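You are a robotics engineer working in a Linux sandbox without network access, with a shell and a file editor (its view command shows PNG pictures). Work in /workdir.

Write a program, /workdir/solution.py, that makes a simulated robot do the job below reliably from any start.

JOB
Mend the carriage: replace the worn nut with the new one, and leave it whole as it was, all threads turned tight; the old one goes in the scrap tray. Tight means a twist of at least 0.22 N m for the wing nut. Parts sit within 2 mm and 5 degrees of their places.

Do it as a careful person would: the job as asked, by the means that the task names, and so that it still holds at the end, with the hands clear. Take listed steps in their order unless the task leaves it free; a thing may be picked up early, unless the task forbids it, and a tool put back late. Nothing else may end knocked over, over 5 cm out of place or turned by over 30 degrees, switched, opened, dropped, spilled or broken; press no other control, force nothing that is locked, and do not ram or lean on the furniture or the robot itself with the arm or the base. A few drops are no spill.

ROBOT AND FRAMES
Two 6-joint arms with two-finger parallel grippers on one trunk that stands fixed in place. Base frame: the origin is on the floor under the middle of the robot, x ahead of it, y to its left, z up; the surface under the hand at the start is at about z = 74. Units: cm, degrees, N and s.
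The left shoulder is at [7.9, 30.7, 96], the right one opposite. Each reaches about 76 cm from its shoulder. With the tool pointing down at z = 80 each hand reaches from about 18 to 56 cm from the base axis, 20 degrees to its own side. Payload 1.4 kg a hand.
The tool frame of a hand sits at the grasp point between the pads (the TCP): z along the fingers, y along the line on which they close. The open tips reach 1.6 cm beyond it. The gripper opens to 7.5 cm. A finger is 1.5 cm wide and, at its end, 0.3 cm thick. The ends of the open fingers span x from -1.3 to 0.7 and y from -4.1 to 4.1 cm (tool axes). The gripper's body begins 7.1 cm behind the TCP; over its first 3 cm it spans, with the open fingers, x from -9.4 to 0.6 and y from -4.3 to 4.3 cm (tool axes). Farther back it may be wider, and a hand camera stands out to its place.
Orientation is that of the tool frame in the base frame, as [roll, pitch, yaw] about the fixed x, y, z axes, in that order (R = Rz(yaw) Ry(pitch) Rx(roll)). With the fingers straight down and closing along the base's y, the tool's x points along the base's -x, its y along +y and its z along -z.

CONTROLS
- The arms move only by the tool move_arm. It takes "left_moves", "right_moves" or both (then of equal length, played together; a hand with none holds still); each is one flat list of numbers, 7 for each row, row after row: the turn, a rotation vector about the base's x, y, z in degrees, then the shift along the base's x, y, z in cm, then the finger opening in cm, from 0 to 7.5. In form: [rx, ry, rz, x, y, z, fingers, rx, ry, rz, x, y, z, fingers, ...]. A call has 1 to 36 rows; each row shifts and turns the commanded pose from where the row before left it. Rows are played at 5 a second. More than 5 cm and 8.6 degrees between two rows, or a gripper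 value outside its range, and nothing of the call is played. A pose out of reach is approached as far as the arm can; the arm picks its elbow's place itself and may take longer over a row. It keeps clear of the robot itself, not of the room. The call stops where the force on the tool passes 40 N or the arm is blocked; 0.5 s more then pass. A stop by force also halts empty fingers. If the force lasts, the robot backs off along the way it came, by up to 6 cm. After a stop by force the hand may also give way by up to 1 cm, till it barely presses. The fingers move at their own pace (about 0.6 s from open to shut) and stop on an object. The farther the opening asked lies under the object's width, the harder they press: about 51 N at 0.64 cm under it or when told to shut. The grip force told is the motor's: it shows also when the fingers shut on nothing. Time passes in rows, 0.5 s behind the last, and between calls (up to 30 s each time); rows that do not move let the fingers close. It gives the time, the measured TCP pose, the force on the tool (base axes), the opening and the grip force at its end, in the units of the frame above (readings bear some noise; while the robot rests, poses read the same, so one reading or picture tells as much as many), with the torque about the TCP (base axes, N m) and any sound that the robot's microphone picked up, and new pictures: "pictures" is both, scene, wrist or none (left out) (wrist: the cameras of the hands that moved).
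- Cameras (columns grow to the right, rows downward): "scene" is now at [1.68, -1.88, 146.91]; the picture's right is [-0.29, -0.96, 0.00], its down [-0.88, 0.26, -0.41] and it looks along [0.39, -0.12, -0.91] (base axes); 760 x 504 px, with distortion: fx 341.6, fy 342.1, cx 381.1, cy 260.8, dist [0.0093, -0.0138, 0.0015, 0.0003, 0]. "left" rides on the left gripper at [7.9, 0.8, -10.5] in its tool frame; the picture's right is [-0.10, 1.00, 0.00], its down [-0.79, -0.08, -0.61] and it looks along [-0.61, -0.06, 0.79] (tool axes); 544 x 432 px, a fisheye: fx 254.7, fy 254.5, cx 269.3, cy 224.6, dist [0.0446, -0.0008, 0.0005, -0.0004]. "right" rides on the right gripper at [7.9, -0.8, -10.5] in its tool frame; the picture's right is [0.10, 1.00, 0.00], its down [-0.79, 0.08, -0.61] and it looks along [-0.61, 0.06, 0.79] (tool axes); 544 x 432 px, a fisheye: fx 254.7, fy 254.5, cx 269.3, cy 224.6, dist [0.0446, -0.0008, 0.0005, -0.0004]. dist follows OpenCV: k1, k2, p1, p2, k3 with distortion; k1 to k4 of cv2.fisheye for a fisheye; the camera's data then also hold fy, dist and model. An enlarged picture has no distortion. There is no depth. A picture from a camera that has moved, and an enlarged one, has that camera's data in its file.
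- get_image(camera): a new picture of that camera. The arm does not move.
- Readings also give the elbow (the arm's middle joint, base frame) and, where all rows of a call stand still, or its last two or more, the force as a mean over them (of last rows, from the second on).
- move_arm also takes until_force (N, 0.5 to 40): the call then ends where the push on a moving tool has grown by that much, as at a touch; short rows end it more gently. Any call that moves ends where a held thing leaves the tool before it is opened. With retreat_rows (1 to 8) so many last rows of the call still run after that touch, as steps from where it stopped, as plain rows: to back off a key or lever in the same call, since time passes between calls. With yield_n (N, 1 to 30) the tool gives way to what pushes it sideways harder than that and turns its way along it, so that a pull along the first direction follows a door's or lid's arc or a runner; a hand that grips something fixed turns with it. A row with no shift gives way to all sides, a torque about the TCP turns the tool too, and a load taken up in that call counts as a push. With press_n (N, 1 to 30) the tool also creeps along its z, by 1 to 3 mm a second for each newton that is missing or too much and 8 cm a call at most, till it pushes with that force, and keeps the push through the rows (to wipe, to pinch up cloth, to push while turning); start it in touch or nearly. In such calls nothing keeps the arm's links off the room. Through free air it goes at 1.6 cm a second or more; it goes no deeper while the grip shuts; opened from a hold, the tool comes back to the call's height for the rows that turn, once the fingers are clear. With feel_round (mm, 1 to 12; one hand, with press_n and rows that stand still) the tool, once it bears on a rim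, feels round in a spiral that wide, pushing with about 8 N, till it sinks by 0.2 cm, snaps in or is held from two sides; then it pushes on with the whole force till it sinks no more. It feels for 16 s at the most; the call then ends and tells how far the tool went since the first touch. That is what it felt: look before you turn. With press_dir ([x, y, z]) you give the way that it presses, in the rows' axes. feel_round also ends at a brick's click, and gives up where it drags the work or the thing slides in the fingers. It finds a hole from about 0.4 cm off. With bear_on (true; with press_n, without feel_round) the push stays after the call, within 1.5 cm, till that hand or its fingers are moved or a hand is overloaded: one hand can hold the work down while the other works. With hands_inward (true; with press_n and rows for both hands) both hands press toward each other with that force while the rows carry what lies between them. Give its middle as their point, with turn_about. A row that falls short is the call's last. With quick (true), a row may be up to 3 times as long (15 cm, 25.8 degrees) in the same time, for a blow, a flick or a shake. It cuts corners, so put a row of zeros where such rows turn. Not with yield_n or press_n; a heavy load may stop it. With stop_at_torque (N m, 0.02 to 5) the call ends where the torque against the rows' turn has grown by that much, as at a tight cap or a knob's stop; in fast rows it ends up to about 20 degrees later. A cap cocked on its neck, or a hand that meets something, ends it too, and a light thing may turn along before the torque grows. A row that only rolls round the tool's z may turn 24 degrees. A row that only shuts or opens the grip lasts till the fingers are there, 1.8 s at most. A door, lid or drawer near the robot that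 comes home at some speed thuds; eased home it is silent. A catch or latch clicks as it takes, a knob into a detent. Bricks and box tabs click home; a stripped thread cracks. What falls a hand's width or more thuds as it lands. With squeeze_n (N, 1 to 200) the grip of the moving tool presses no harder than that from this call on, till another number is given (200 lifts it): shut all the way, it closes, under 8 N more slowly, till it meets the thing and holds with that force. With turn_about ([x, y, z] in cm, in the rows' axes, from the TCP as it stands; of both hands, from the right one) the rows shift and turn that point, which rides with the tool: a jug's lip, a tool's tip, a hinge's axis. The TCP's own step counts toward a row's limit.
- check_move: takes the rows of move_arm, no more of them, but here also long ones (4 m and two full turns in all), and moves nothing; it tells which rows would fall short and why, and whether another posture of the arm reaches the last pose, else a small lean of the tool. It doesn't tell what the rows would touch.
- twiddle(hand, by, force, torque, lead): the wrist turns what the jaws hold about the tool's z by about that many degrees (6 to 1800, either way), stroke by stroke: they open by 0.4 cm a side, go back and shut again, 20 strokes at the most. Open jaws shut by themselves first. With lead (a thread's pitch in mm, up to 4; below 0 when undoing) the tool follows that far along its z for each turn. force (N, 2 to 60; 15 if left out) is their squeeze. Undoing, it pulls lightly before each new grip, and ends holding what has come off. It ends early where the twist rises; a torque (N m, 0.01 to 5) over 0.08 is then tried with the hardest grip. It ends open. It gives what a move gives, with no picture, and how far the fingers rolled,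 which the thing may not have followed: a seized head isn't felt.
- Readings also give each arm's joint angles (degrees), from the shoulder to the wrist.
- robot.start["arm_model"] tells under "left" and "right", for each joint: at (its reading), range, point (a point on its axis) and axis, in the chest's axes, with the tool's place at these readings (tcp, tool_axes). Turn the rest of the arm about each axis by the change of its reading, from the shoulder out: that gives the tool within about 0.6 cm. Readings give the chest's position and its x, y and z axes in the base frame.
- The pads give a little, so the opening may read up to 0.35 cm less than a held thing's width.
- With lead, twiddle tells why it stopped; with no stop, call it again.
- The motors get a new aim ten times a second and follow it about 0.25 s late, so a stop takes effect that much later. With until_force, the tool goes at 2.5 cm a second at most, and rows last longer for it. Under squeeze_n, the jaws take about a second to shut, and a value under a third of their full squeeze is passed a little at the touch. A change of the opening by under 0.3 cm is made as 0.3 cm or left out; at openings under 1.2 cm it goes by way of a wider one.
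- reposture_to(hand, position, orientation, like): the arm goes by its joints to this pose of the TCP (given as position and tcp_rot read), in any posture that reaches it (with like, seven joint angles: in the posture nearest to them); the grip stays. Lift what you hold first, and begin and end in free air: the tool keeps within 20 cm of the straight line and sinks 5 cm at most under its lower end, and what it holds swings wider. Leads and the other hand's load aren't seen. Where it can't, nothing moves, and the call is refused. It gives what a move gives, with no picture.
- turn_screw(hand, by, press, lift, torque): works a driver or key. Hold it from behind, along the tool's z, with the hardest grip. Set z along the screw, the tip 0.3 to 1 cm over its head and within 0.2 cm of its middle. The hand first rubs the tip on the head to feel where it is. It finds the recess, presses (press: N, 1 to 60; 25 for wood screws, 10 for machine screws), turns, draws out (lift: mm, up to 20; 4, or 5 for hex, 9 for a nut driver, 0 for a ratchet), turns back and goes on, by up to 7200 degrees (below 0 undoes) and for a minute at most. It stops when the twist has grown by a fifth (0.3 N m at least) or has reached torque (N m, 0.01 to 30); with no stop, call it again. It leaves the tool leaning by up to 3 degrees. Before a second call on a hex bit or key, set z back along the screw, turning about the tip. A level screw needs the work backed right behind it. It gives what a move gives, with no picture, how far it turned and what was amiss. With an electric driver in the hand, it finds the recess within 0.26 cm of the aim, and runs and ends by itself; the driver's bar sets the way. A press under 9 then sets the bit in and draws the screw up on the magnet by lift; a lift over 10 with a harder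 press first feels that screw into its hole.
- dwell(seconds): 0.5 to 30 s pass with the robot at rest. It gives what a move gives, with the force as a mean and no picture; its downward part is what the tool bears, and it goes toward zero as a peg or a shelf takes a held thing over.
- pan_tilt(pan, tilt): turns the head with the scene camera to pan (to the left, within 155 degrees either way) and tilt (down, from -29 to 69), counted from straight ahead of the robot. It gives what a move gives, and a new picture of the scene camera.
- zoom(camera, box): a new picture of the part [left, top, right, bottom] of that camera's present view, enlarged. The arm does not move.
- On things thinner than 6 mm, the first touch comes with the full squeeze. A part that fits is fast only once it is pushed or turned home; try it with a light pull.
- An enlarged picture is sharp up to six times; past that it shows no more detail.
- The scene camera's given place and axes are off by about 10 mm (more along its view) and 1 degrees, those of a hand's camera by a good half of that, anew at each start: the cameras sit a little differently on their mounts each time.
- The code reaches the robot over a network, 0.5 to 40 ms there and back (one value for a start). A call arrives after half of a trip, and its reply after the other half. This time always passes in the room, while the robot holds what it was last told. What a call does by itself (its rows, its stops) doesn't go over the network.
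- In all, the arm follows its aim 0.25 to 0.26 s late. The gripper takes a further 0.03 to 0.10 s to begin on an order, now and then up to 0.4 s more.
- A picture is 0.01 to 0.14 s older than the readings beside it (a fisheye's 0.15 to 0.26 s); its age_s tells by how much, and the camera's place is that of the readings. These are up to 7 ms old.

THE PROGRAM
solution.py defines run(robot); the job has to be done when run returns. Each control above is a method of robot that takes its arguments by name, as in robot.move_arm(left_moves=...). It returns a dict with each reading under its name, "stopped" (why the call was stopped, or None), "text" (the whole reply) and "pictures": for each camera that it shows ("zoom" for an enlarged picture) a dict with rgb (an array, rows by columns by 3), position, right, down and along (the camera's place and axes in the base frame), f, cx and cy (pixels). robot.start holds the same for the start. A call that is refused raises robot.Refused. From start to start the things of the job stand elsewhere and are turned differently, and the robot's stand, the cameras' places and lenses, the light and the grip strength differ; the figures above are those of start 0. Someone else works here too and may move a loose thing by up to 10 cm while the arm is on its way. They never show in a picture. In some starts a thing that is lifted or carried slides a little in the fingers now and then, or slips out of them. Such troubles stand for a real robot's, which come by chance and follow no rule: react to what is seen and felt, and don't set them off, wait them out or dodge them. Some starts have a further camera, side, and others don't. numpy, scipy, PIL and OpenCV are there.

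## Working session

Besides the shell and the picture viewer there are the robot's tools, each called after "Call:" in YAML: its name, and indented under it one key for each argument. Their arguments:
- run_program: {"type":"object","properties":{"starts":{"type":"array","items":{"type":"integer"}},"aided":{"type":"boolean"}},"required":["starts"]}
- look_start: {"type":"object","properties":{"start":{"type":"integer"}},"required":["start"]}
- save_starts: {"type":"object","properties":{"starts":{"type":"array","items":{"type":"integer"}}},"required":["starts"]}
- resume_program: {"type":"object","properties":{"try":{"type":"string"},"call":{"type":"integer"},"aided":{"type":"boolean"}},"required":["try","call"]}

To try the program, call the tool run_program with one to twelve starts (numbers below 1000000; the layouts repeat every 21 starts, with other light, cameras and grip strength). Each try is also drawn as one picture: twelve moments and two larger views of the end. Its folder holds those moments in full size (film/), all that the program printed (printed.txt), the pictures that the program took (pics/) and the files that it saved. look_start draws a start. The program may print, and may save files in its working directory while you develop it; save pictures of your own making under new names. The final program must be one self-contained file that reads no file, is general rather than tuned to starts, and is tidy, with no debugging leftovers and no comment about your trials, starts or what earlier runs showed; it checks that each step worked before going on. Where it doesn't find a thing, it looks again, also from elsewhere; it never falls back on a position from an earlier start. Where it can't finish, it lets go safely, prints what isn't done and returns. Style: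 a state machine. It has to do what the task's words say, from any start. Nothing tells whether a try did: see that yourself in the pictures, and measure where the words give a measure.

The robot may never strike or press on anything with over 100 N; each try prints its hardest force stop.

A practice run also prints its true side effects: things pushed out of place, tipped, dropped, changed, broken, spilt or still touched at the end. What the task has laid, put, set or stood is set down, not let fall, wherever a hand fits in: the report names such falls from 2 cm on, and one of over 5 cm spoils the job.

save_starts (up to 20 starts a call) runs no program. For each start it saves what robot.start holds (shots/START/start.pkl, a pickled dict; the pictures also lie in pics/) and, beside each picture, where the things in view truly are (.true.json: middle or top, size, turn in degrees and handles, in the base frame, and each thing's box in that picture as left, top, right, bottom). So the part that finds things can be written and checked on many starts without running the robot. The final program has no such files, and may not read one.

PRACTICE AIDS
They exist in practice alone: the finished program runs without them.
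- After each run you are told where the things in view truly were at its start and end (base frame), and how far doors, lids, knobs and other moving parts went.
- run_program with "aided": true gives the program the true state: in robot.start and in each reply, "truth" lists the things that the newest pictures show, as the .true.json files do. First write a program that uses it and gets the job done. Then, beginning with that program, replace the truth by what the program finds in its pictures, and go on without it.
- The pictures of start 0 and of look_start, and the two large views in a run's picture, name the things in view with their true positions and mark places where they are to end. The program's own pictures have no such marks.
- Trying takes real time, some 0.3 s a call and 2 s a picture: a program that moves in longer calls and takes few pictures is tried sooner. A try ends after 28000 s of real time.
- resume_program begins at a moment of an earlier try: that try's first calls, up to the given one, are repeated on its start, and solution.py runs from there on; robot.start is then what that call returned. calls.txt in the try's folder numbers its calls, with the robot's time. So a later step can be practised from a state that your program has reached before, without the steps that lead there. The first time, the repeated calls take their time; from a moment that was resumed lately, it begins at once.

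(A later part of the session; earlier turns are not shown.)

View /workdir/pics/m.png

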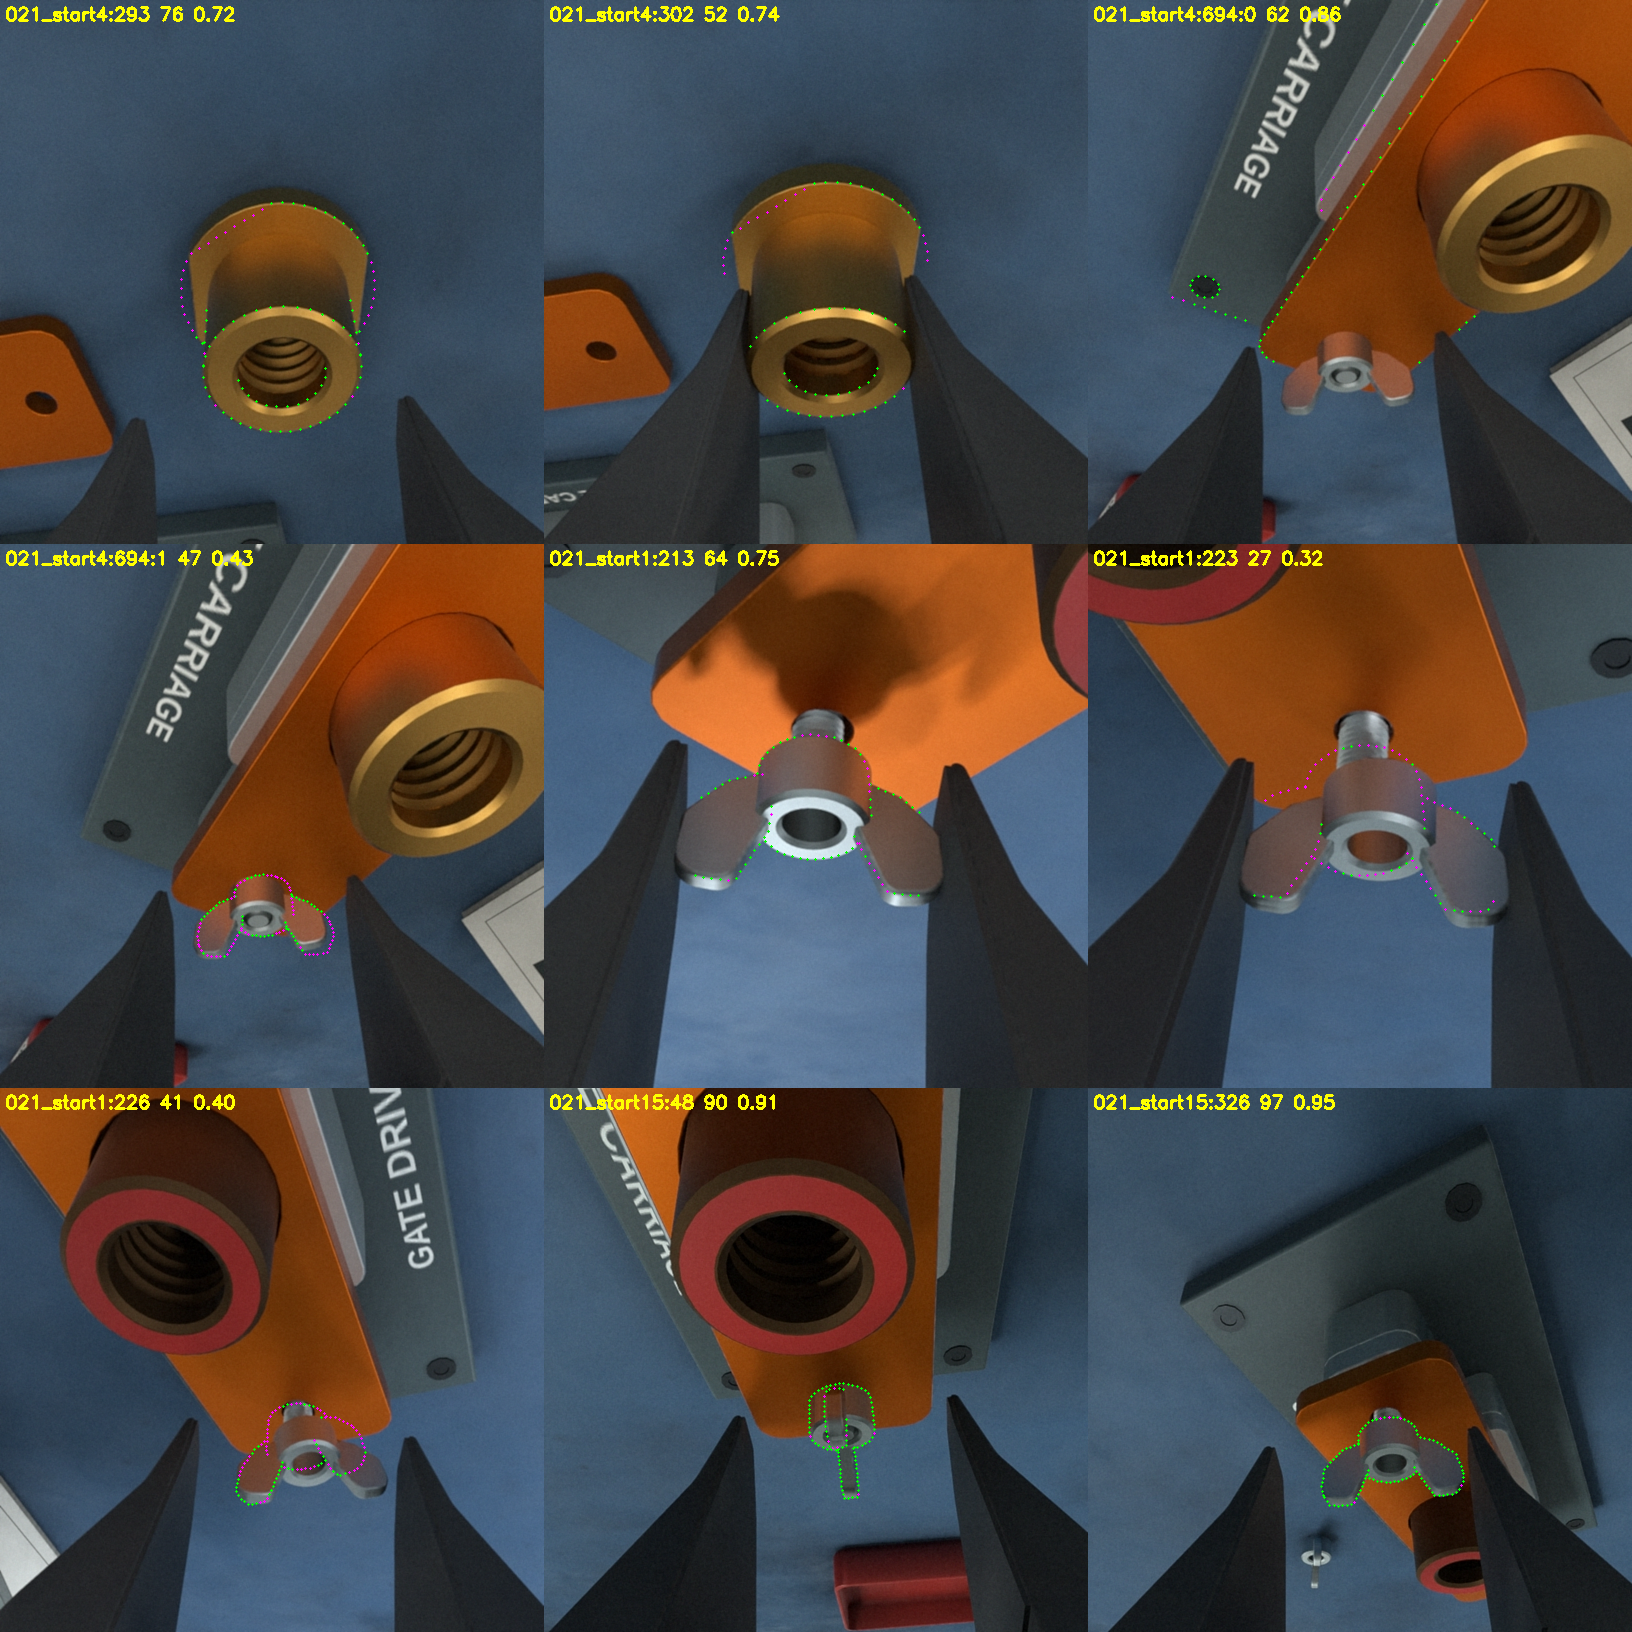

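```bash
cd /workdir/dev; wc -l *.py; cat p1_geom.py p2_vision.py p3_models.py
```

```text
    11 build.py
    56 core.py
    71 dbg.py
    18 e1.py
    39 e10.py
     9 e11.py
    14 e2.py
     9 e3.py
    20 e4.py
    22 e5.py
    30 e6.py
    26 e7.py
    22 e8.py
    21 e9.py
    26 exp.py
   116 fit0.py
     8 g1.py
    23 g2.py
    32 g3.py
    37 g4.py
    27 g5.py
    21 g6.py
    14 g7.py
    39 lib.py
    12 m1.py
    17 m2.py
    11 mont.py
   149 p1_geom.py
   229 p2_vision.py
   131 p3_models.py
   153 p4_arm.py
   249 p5_bench.py
   314 p6_job.py
   252 p7_states.py
    11 reach.py
    14 rec.py
     7 t1.py
    18 t2.py
    10 t3.py
    25 t4.py
    10 tail.py
    18 v1.py
    30 v2.py
     9 v3.py
     6 v4.py
    12 v5.py
    17 v6.py
    69 v7.py
    16 v8.py
    22 vis0.py
     6 x1.py
     1 x2.py
  2529 total
import copy
from dataclasses import dataclass, replace
from functools import partial
from itertools import product

import cv2
import numpy as np
from scipy.ndimage import gaussian_filter1d, maximum_filter1d
from scipy.spatial import ConvexHull

inv = np.linalg.inv
norm = np.linalg.norm


# ---------------------------------------------------------------- poses (cm, degrees)

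def rot(vector):
    return cv2.Rodrigues(np.radians(np.asarray(vector, float)))[0]


def rotvec(R):
    return np.degrees(cv2.Rodrigues(np.ascontiguousarray(R[:3, :3]))[0].ravel())


def pose(p=(0, 0, 0), R=None):
    M = np.eye(4)
    M[:3, 3] = p
    if R is not None:
        M[:3, :3] = R
    return M


def shift(x=0., y=0., z=0.):
    return pose((x, y, z))


def turn(x=0., y=0., z=0.):
    return pose(R=rot((x, y, z)))


def twist(v):
    """Pose from a rotation vector and a shift."""
    return pose(v[3:6], rot(v[:3]))


def untwist(M):
    return np.r_[rotvec(M), M[:3, 3]]


def carry(M, points):
    return np.asarray(points, float) @ M[:3, :3].T + M[:3, 3]


def heading(M):
    return np.degrees(np.arctan2(M[1, 0] - M[0, 1], M[0, 0] + M[1, 1]))


def tilt(M):
    return np.degrees(np.arccos(np.clip(M[2, 2], -1, 1)))


def wrap(angle, period=360.):
    return (angle + period / 2) % period - period / 2


def blend(A, B, u):
    return pose(A[:3, 3] + u * (B[:3, 3] - A[:3, 3]), rot(u * rotvec(B @ inv(A))) @ A[:3, :3])


def spread(*sigmas):
    return np.diag(np.square(sigmas, dtype=float))


def lattice(step, x, y, z=0.):
    """Points in a box about the origin, with these half sizes."""
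    return np.array(list(product(*(step * np.arange(-round(h / step), round(h / step) + 1) for h in (x, y, z)))))


def tool_at(p, yaw=0., lean=0.):
    """Tool pose with the fingers down, leaning away from the hand's camera."""
    return pose(p) @ turn(z=yaw) @ turn(y=180 - lean)


def yaw_of(H):
    return np.degrees(np.arctan2(-H[0, 1], H[1, 1]))


def flat(M, z):
    """The upright pose at height z that is nearest to M."""
    return shift(M[0, 3], M[1, 3], z) @ turn(z=heading(M))


def spin(H, angle):
    """H turned about the vertical through its own origin."""
    return pose(H[:3, 3], rot((0, 0, angle)) @ H[:3, :3])


def between(A, B, step=4., swing=7.5):
    """Tool poses from A to B; the yaw never passes behind the wrist."""
    a, b = yaw_of(A), yaw_of(B)
    A, B = spin(A, -a), spin(B, -b)
    count = int(max(norm(B[:3, 3] - A[:3, 3]) / step, np.hypot(b - a, norm(rotvec(B @ inv(A)))) / swing)) + 1
    return [spin(blend(A, B, u), a + u * (b - a)) for u in np.arange(1, count + 1) / count]


class Chain:
    """Kinematics of one arm."""
    MOVING = [0, 1, 3, 4, 5, 6]
    STRAIGHT_ELBOW = 15.

    def __init__(self, model, chest):
        self.points = np.array(model['point'])[self.MOVING] + chest
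        axes = np.array(model['axis'])[self.MOVING]
        self.axes = axes / norm(axes, axis=1)[:, None]
        self.home = np.array(model['at'])[self.MOVING]
        self.low, self.high = np.array(model['range'])[self.MOVING].T
        self.low[2] = self.STRAIGHT_ELBOW
        self.tool = pose(np.array(model['tcp']) + chest, rot(rotvec(np.array(model['tool_axes']).T)))

    def forward(self, q):
        """Tool pose, and its Jacobian (turn, then shift, per degree) in the base frame."""
        R, t = np.eye(3), np.zeros(3)
        axes, points = np.empty((6, 3)), np.empty((6, 3))
        for j in range(6):
            axes[j], points[j] = R @ self.axes[j], R @ self.points[j] + t
            Q = rot(self.axes[j] * (q[j] - self.home[j]))
            t = t + R @ (self.points[j] - Q @ self.points[j])
            R = R @ Q
        H = pose(t, R) @ self.tool
        return H, np.r_[axes.T, np.radians(np.cross(axes, H[:3, 3] - points)).T]

    def inverse(self, H, q, offset=0.):
        """Joint readings near q that give H, and how far they miss it."""
        scale = np.array([.35, .35, .35, 1, 1, 1])
        q = np.array(q, float)
        for _ in range(30):
            now, J = self.forward(q + offset)
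            miss = scale * np.r_[rotvec(H @ inv(now)), H[:3, 3] - now[:3, 3]]
            if norm(miss) < 2e-3:
                break
            J = J * scale[:, None]
            for _ in range(2):
                step = np.linalg.solve(J.T @ J + 2e-4 * np.eye(6), J.T @ miss)
                J = J * ~(((q <= self.low) & (step < 0)) | ((q >= self.high) & (step > 0)))
            moved = np.clip(q + step * 20 / max(20, np.abs(step).max()), self.low, self.high)
            if np.abs(moved - q).max() < 5e-3:
                break
            q = moved
        return q, norm(miss)


# ---------------------------------------------------------------- pictures and edge fitting

# Colour weights that are higher inside an outline than outside it; ANY takes any contrast.
WARM = np.array([1., 0, -1])
BRIGHT_RED = np.array([1., 0, 0])
RED = np.array([.5, -1, .5])
NOT_BLUE = np.array([0, 2., -2])
LIGHT = np.ones(3) / 3
DARK = -LIGHT
ANY = np.zeros(3)


class View:
    """A picture and its lens."""

    def __init__(self, picture):
        self.rgb = np.asarray(picture['rgb'], np.float32)
        self.size = np.array(self.rgb.shape[1::-1])
        self.f = np.array([picture['f'], picture.get('fy', picture['f'])])
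        self.centre = np.array([picture['cx'], picture['cy']])
        self.fisheye = np.array(picture['dist'][:4]) if picture.get('model') == 'fisheye' else None

    def bend(self, angle):
        return angle * (1 + sum(k * angle ** (2 * i + 2) for i, k in enumerate(self.fisheye)))

    def project(self, X):
        if self.fisheye is None:
            return X[..., :2] / np.maximum(X[..., 2:], .5) * self.f + self.centre
        r = norm(X[..., :2], axis=-1, keepdims=True) + 1e-9
        return X[..., :2] / r * self.bend(np.minimum(np.arctan2(r, X[..., 2:]), 1.6)) * self.f + self.centre

    def rays(self, uv):
        xy = (np.asarray(uv, float) - self.centre) / self.f
        if self.fisheye is not None:
            r = norm(xy, axis=-1, keepdims=True) + 1e-9
            angles = np.linspace(0, 1.5, 200)
            xy = xy / r * np.tan(np.interp(r, self.bend(angles), angles))
        return np.concatenate([xy, np.ones_like(xy[..., :1])], -1)

    def shows(self, X, margin=4):
        uv = self.project(X)
        return (X[..., 2] > 2) & (uv > margin).all(-1) & (uv < self.size - 1 - margin).all(-1)

    def blurred(self, sigma):
        soft = copy.copy(self)
        soft.rgb = cv2.GaussianBlur(self.rgb, (0, 0), sigma)
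        return soft

    def colours(self, uv):
        flat = np.asarray(uv, np.float32).reshape(len(uv), -1, 2)
        out = cv2.remap(self.rgb, flat[..., 0], flat[..., 1], cv2.INTER_LINEAR, borderMode=cv2.BORDER_REPLICATE)
        return out.reshape(uv.shape[:-1] + (3,))


def rounded(a, b, r, step=.3, centre=(0, 0)):
    """Outline of a rounded rectangle: rows of x, y and the outward normal."""
    rows = []
    for k, corner in enumerate([(a - r, b - r), (r - a, b - r), (r - a, r - b), (a - r, r - b)]):
        n = np.array([np.cos(k * np.pi / 2), np.sin(k * np.pi / 2)])
        length = 2 * ((a if k % 2 else b) - r)
        count = round(length / step)
        for i in range(count):
            rows.append([*(corner + r * n + np.array([n[1], -n[0]]) * length * (1 - (i + .5) / count)), *n])
        count = round(r * np.pi / 2 / step)
        for i in range(count):
            angle = (k + (i + .5) / count) * np.pi / 2
            n = np.array([np.cos(angle), np.sin(angle)])
            rows.append([*(corner + r * n), *n])
    return np.array(rows) + [*centre, 0, 0]


def circle(r, centre=(0, 0), count=24):
    angle = (np.arange(count) + .5) * 2 * np.pi / count
    n = np.c_[np.cos(angle), np.sin(angle)]
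    return np.c_[r * n + centre, n]


def rim(outline, z, colour):
    """Edge samples (point, tangent, colour weights) of an outline at height z."""
    n = len(outline)
    return np.c_[outline[:, :2], np.broadcast_to(z, n), -outline[:, 3], outline[:, 2], np.zeros(n),
                 np.tile(colour, (n, 1))]


def line(a, b, colour, count):
    """Edge samples from a to b, with the inside on their left as the camera sees them."""
    a, b = np.array(a, float), np.array(b, float)
    return np.c_[np.linspace(a, b, count), np.tile(np.r_[(b - a) / norm(b - a), colour], (count, 1))]


def facing(outline, eye):
    return ((eye[:2] - outline[:, :2]) * outline[:, 2:]).sum(1) > 0


def lathe(*profile, centre=(0, 0)):
    """Corner points of a round part from its (radius, height) profile."""
    return np.vstack([rim(circle(r, centre, 48), z, ANY)[:, :3] for r, z in profile])


def slab(outline, z0, z1):
    return np.vstack([rim(outline, z, ANY)[:, :3] for z in (z0, z1)])


def silhouette(corners, eye, colour, step):
    """Edge samples round a convex part as it is seen from the eye."""
    rays = corners - eye
    along = rays.mean(0)
    u = np.cross(along, (.6, .8, .01))
    v = np.cross(along, u)
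    image = rays @ np.c_[u / norm(u), v / norm(v)] / (rays @ along)[:, None] * (along @ along)
    ring = ConvexHull(image).vertices[::-1]
    ring = np.r_[ring, ring[0]]
    ends = np.r_[0, np.cumsum(norm(np.diff(image[ring], axis=0), axis=1))]
    at = np.interp(np.arange(step / 2, ends[-1], step), ends, np.arange(len(ring)))
    a, b = corners[ring[at.astype(int)]], corners[ring[at.astype(int) + 1]]
    return np.c_[a + (at % 1)[:, None] * (b - a), (b - a) / norm(b - a, axis=1)[:, None], np.tile(colour, (len(at), 1))]


def prism(outline, z0, z1, grow=0.):
    """A convex solid as rows of half spaces."""
    o = outline[np.unique(outline[:, 2:].round(2), axis=0, return_index=True)[1]]
    sides = np.c_[o[:, 2:], np.zeros(len(o)), -(o[:, :2] * o[:, 2:]).sum(1) - grow]
    return np.r_[sides, [[0, 0, 1, -z1 - grow], [0, 0, -1, z0]]]


def hull(points, grow=0.):
    return np.unique(ConvexHull(points).equations.round(5), axis=0) - [0, 0, 0, grow]


def placed(solids, M):
    return [S @ inv(M) for S in solids]


def hidden(points, eye, solids):
    out = np.zeros(len(points), bool)
    for S in solids:
        depth, rate = points @ S[:, :3].T + S[:, 3], (eye - points) @ S[:, :3].T
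        t = -depth / np.where(np.abs(rate) < 1e-9, 1e-9, rate)
        out |= np.where(rate >= 0, t, 1).min(1) > np.maximum(np.where(rate < 0, t, 0).max(1), .004)
    return out


def unhidden(edges, eye, solids):
    return edges[~hidden(edges[:, :3], eye, solids)]


def normals(view, M, edges):
    """Pixel, tangent and outward normal of every sample."""
    uv = view.project(carry(M, edges[:, :3]))
    t = view.project(carry(M, edges[:, :3] + .01 * edges[:, 3:6])) - uv
    t /= norm(t, axis=1)[:, None] + 1e-12
    return uv, t, np.c_[-t[:, 1], t[:, 0]]


def strength(step, edges):
    """How much a colour step from outside to inside speaks for each edge."""
    colour = edges[:, 6:]
    return np.where(colour.any(1), (step * colour).sum(-1), norm(step, axis=-1) / 1.7)


def visible(view, M, model, blockers):
    eye = inv(M)[:3, 3]
    edges = unhidden(model(eye), eye, placed(blockers, inv(M)))
    return edges[view.shows(carry(M, edges[:, :3]))]


def scan(view, guesses, offsets, model, gap, blockers=(), keep=1):
    """The guesses, each moved by its best offset, whose edges stand out most; gap is in pixels."""
    soft, ranked = view.blurred(gap / 2), []
    for M in guesses:
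        edges = visible(view, M, model, blockers)
        if len(edges) >= 8:
            n = gap * normals(view, M, edges)[2]
            uv = view.project(carry(M, edges[:, :3]) + offsets[:, None])
            score = np.tanh(strength(soft.colours(uv - n) - soft.colours(uv + n), edges) / 25).mean(1)
            ranked.append((score.max(), pose(offsets[score.argmax()]) @ M))
    return [M for _, M in sorted(ranked, key=lambda entry: -entry[0])[:keep]]


def search(view, M, edges, reach):
    """Where the picture has each edge, within reach pixels of the model."""
    offsets = np.arange(-reach - 3, reach + 3.1, .5)
    uv, t, n = normals(view, M, edges)
    grid = (uv[:, None, None] + offsets[:, None, None] * n[:, None, None]
            + np.array([-1.5, 0, 1.5])[:, None] * t[:, None, None])
    slope = 2 * gaussian_filter1d(view.colours(grid).mean(2), 2, axis=1, order=1, mode='nearest')
    g = strength(-slope.swapaxes(0, 1), edges).T
    core = g[:, 6:-6]
    peaks = np.where((core >= g[:, 5:-7]) & (core >= g[:, 7:-5]), core, 0)
    k = np.argmax(peaks * np.exp(-.5 * (offsets[6:-6] / reach) ** 2), 1)
    i = np.arange(len(edges))
    a, b, c = g[i, k + 5], g[i, k + 6], g[i, k + 7]
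    offset = offsets[k + 6] + .5 * np.clip(.5 * (a - c) / np.minimum(a - 2 * b + c, -1e-6), -1, 1)
    return uv + offset[:, None] * n, n, peaks[i, k] > 2


class Match:
    """A fitted pose in the camera's frame, with its support and its information matrix."""

    def __init__(self, M, count=0, share=0., information=None):
        self.M, self.count, self.share, self.information = M, count, share, information


def fit(view, guess, model, doubt, reaches=(12, 7, 4, 3, 3), blockers=(), start=None):
    """Fit model(eye) -> edges to the picture; doubt is the covariance of the guess."""
    M = guess if start is None else start
    prior = inv(doubt)
    for reach in reaches:
        edges = visible(view, M, model, blockers)
        if len(edges) < 8:
            return Match(M)
        points = edges[:, :3]
        found, n, clear = search(view, M, edges, reach)
        for tolerance in (.6, .4, .3, .25):
            X = carry(M, points)
            uv = view.project(X)
            error = ((found - uv) * n).sum(1)
            g = np.stack([((view.project(X + 1e-3 * axis) - uv) * n).sum(1) for axis in M[:3, :3].T], 1) * 1e3
            J = np.c_[np.radians(np.cross(points, g)), g]
            s = max(1., reach * tolerance)
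            w = clear / (1 + (error / s) ** 2) ** 2 / (1.5 * s) ** 2
            information = J.T @ (J * w[:, None])
            M = M @ twist(np.linalg.solve(information + prior, J.T @ (w * error) - prior @ untwist(inv(guess) @ M)))
    good = clear & (np.abs(((found - view.project(carry(M, points))) * n).sum(1)) < 1.5)
    match = Match(M, good.sum(), good.mean(), information)
    match.debug = (view, points, good)  # DEV
    return match


# ---------------------------------------------------------------- shapes

def finger_edges(width):
    """The fingers' outer edges and ends as the hand's camera sees them."""
    edges = []
    for s in (-1, 1):
        for sections in (((1.35, .33), (-.6, .668)), ((-1.2, .792), (-3.5, 1.735))):
            ends = [(.62 - .006 * z, s * (width / 2 + thick), z) for z, thick in sections]
            edges.append(line(*ends[::-s], DARK, 10))
        y = s * (width / 2 + .19)
        edges.append(line((.61, y + .04, 1.6), (.61, y - .04, 1.6), DARK, 3))
    return np.vstack(edges)


FINGER = [(1.6, -.4, .3), (-.85, -2.8, .7), (-3.5, -7, 1.8), (-4.5, -9.4, 4)]  # z, back edge's x, thickness


def hand_solids(width, grow=.2):
    fingers = [hull([(x, s * (width / 2 + y), z) for z, back, thick in FINGER[i:i + 2]
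                     for x in (.65, back) for y in (0, thick)], grow) for s in (-1, 1) for i in range(3)]
    return fingers + [hull(list(product((-9.4, .8), (-8, 8), (-4.5, -12))))]


def hand_points(width):
    """Points on the underside of the hand and its camera; the first four are the fingertips."""
    fingers = [(x, s * (width / 2 + thick), z) for z, back, thick in FINGER for x in (.6, back) for s in (-1, 1)]
    body = product((.6, -4.4, -9.6), (-3, 0, 3), [-5.5])
    camera = product((2, 5, 7.5, 9.5), (-1.5, 1.5), [-10.8])
    return np.array([*fingers, *body, *camera])


@dataclass
class Shape:
    """A kind of thing, in a frame on its underside with y along its length."""
    edges: callable          # eye -> edge samples
    solids: list             # prisms that cover it
    size: tuple              # half width, half length, height
    tint: float              # its blueness is below this, the table's being 1
    area: float              # of its patch of colour from above
    grip_width: float = 0.
    grip_height: float = 0.  # of the fingertips
    grip_yaw: float = None   # None for a round thing


def block(a, b, r, z0, z1, centre=(0, 0)):
    return prism(rounded(a + .08, b + .08, r, centre=centre), z0, z1 - .06)


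STUDS = (-6.4, 6.4)
PITCH = .125        # of the studs' thread
THREAD = .7         # height over the plate at which a wing nut comes off its thread
PLATE_SEAT, NUT_SEAT, WING_SEAT, STUD_TOP, TRAY_FLOOR = 4., 3.2, 4.8, 5.93, .4

BASE_RIM = rounded(4.99, 10.48, 0, .4)
SCREW_RIMS = np.vstack([circle(.5, (x, y), 12) for x in (-3.895, 3.895) for y in (-9.39, 9.39)])
BOSS_RIM, LOBE_RIM = rounded(2.9, 3.39, .5), rounded(1.59, 7.99, .8)
BODY_RIM = np.r_[BOSS_RIM[(np.abs(BOSS_RIM[:, 0]) > 1.8)], LOBE_RIM[np.abs(LOBE_RIM[:, 1]) > 3.6]]
POCKET_RIM = rounded(2.275, 2.575, 0)
BODY = [block(2.9, 3.4, .5, 1.2, 4), block(1.6, 8, .8, 1.2, 4)] + [block(.4, .4, .4, 4, STUD_TOP, (0, y)) for y in STUDS]
PLATE_RIM = rounded(2.5, 8, .9)
WING = [(.64, .4), (.82, .38), (1.3, .6), (1.795, 1.15), (1.905, 1.8), (1.742, 2.115), (1.55, 2.19), (1.098, 2.19),
        (.642, 1.17)]
WING_PARTS = [np.array([(x, s * r, z) for r, z in WING for x in (-.195, .195)]) for s in (-1, 1)]
WING_PARTS.append(lathe((.72, 0), (.853, .13), (.853, 1.075)))
WING_HULLS = [hull(part, -.02) for part in WING_PARTS]
FLANGE_RIM = np.array([(2.19 * np.sign(x), y, np.sign(x), 0) if abs(x) > 2.19 else (x, y, nx, ny)
                       for x, y, nx, ny in circle(2.485, count=60)])
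BARREL = lathe((1.8, .8), (1.8, 3.88), (1.65, 4))
BARREL_HULL = [hull(BARREL, -.02)]
FITTED_PARTS = [block(1.8, 1.8, 1.8, 4, 7.2), block(2.55, 8, .9, 4, 4.8)] \
    + [block(.9, 1.9, .9, 4.8, 7, (0, y)) for y in STUDS]
TRAY_CORNERS = slab(rounded(6, 6.5, 1), 0, 2.8)


def bare_carriage_edges(eye):
    edges = np.r_[rim(BASE_RIM[~facing(BASE_RIM, eye)], 1.16, NOT_BLUE), rim(SCREW_RIMS, 1.25, DARK),
                  rim(BODY_RIM, 3.98, LIGHT), rim(POCKET_RIM, 3.98, DARK)]
    return unhidden(edges, eye, BODY)


def whole_carriage_edges(eye, plate=shift(z=PLATE_SEAT)):
    outline = plate_edges(eye)
    outline[:, :3] = carry(plate, outline[:, :3])
    return unhidden(np.r_[bare_carriage_edges(eye), outline], eye, FITTED_PARTS)


def plate_edges(eye):
    return rim(PLATE_RIM, .755, WARM)


def wing_nut_edges(eye):
    return unhidden(np.vstack([silhouette(part, eye, ANY, .12) for part in WING_PARTS]), eye, WING_HULLS)


def ring_edges(z):
    return np.r_[rim(circle(1.66), z + 4.01, RED), rim(circle(1.14), z + 4.01, -RED)]


def barrel_edges(eye):
    edges = silhouette(BARREL, eye, ANY, .25)
    return edges[edges[:, 2] > 1.2]


def worn_nut_edges(eye):
    sides = barrel_edges(eye)
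    return np.r_[sides[sides[:, 2] < 3.8], ring_edges(0)]


def new_nut_edges(eye):
    top, bore = circle(1.8, count=40), circle(1.)
    return np.r_[barrel_edges(eye), unhidden(rim(FLANGE_RIM, .8, BRIGHT_RED), eye, BARREL_HULL),
                 rim(top[facing(top, eye)], 3.88, BRIGHT_RED), rim(bore[~facing(bore, eye)], 3.85, -BRIGHT_RED)]


def tray_edges(eye):
    return silhouette(TRAY_CORNERS, eye, WARM, .4)


NUT_SOLIDS = [block(2.2, 2.5, 2, 0, .8), block(1.8, 1.8, 1.8, .8, 4)]
TRAY_SOLIDS = [block(6, 6.5, 0, 0, TRAY_FLOOR)] + [block(.15, 6.5, 0, 0, 2.8, (x, 0)) for x in (-5.85, 5.85)] \
    + [block(6, .15, 0, 0, 2.8, (0, y)) for y in (-6.35, 6.35)]
WHOLE_CARRIAGE = Shape(whole_carriage_edges, BODY + [block(5, 10.5, 0, 0, 1.2)], (5, 10.5, 6), -.4, 85)
BARE_CARRIAGE = Shape(bare_carriage_edges, WHOLE_CARRIAGE.solids, (5, 10.5, 6), -.4, 85)
PLATE = Shape(plate_edges, [block(2.5, 8, .9, 0, .8)], (2.5, 8, .8), -.4, 70, 5., .2, 90.)
WING_NUT = Shape(wing_nut_edges, [block(.85, .85, .85, 0, 1.1), block(.2, 1.9, .2, .4, 2.2)], (.85, 1.9, 2.2),
                 .65, 4, 3.8, .28, 0.)
WORN_NUT = Shape(worn_nut_edges, NUT_SOLIDS, (2.5, 2.5, 4), 0, 24, 3.6, 1.8)
NEW_NUT = Shape(new_nut_edges, NUT_SOLIDS, (2.5, 2.5, 4), -.4, 24, 3.6, 1.8)
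TRAY = Shape(tray_edges, TRAY_SOLIDS, (6, 6.5, 2.8), -.4, 170)
```

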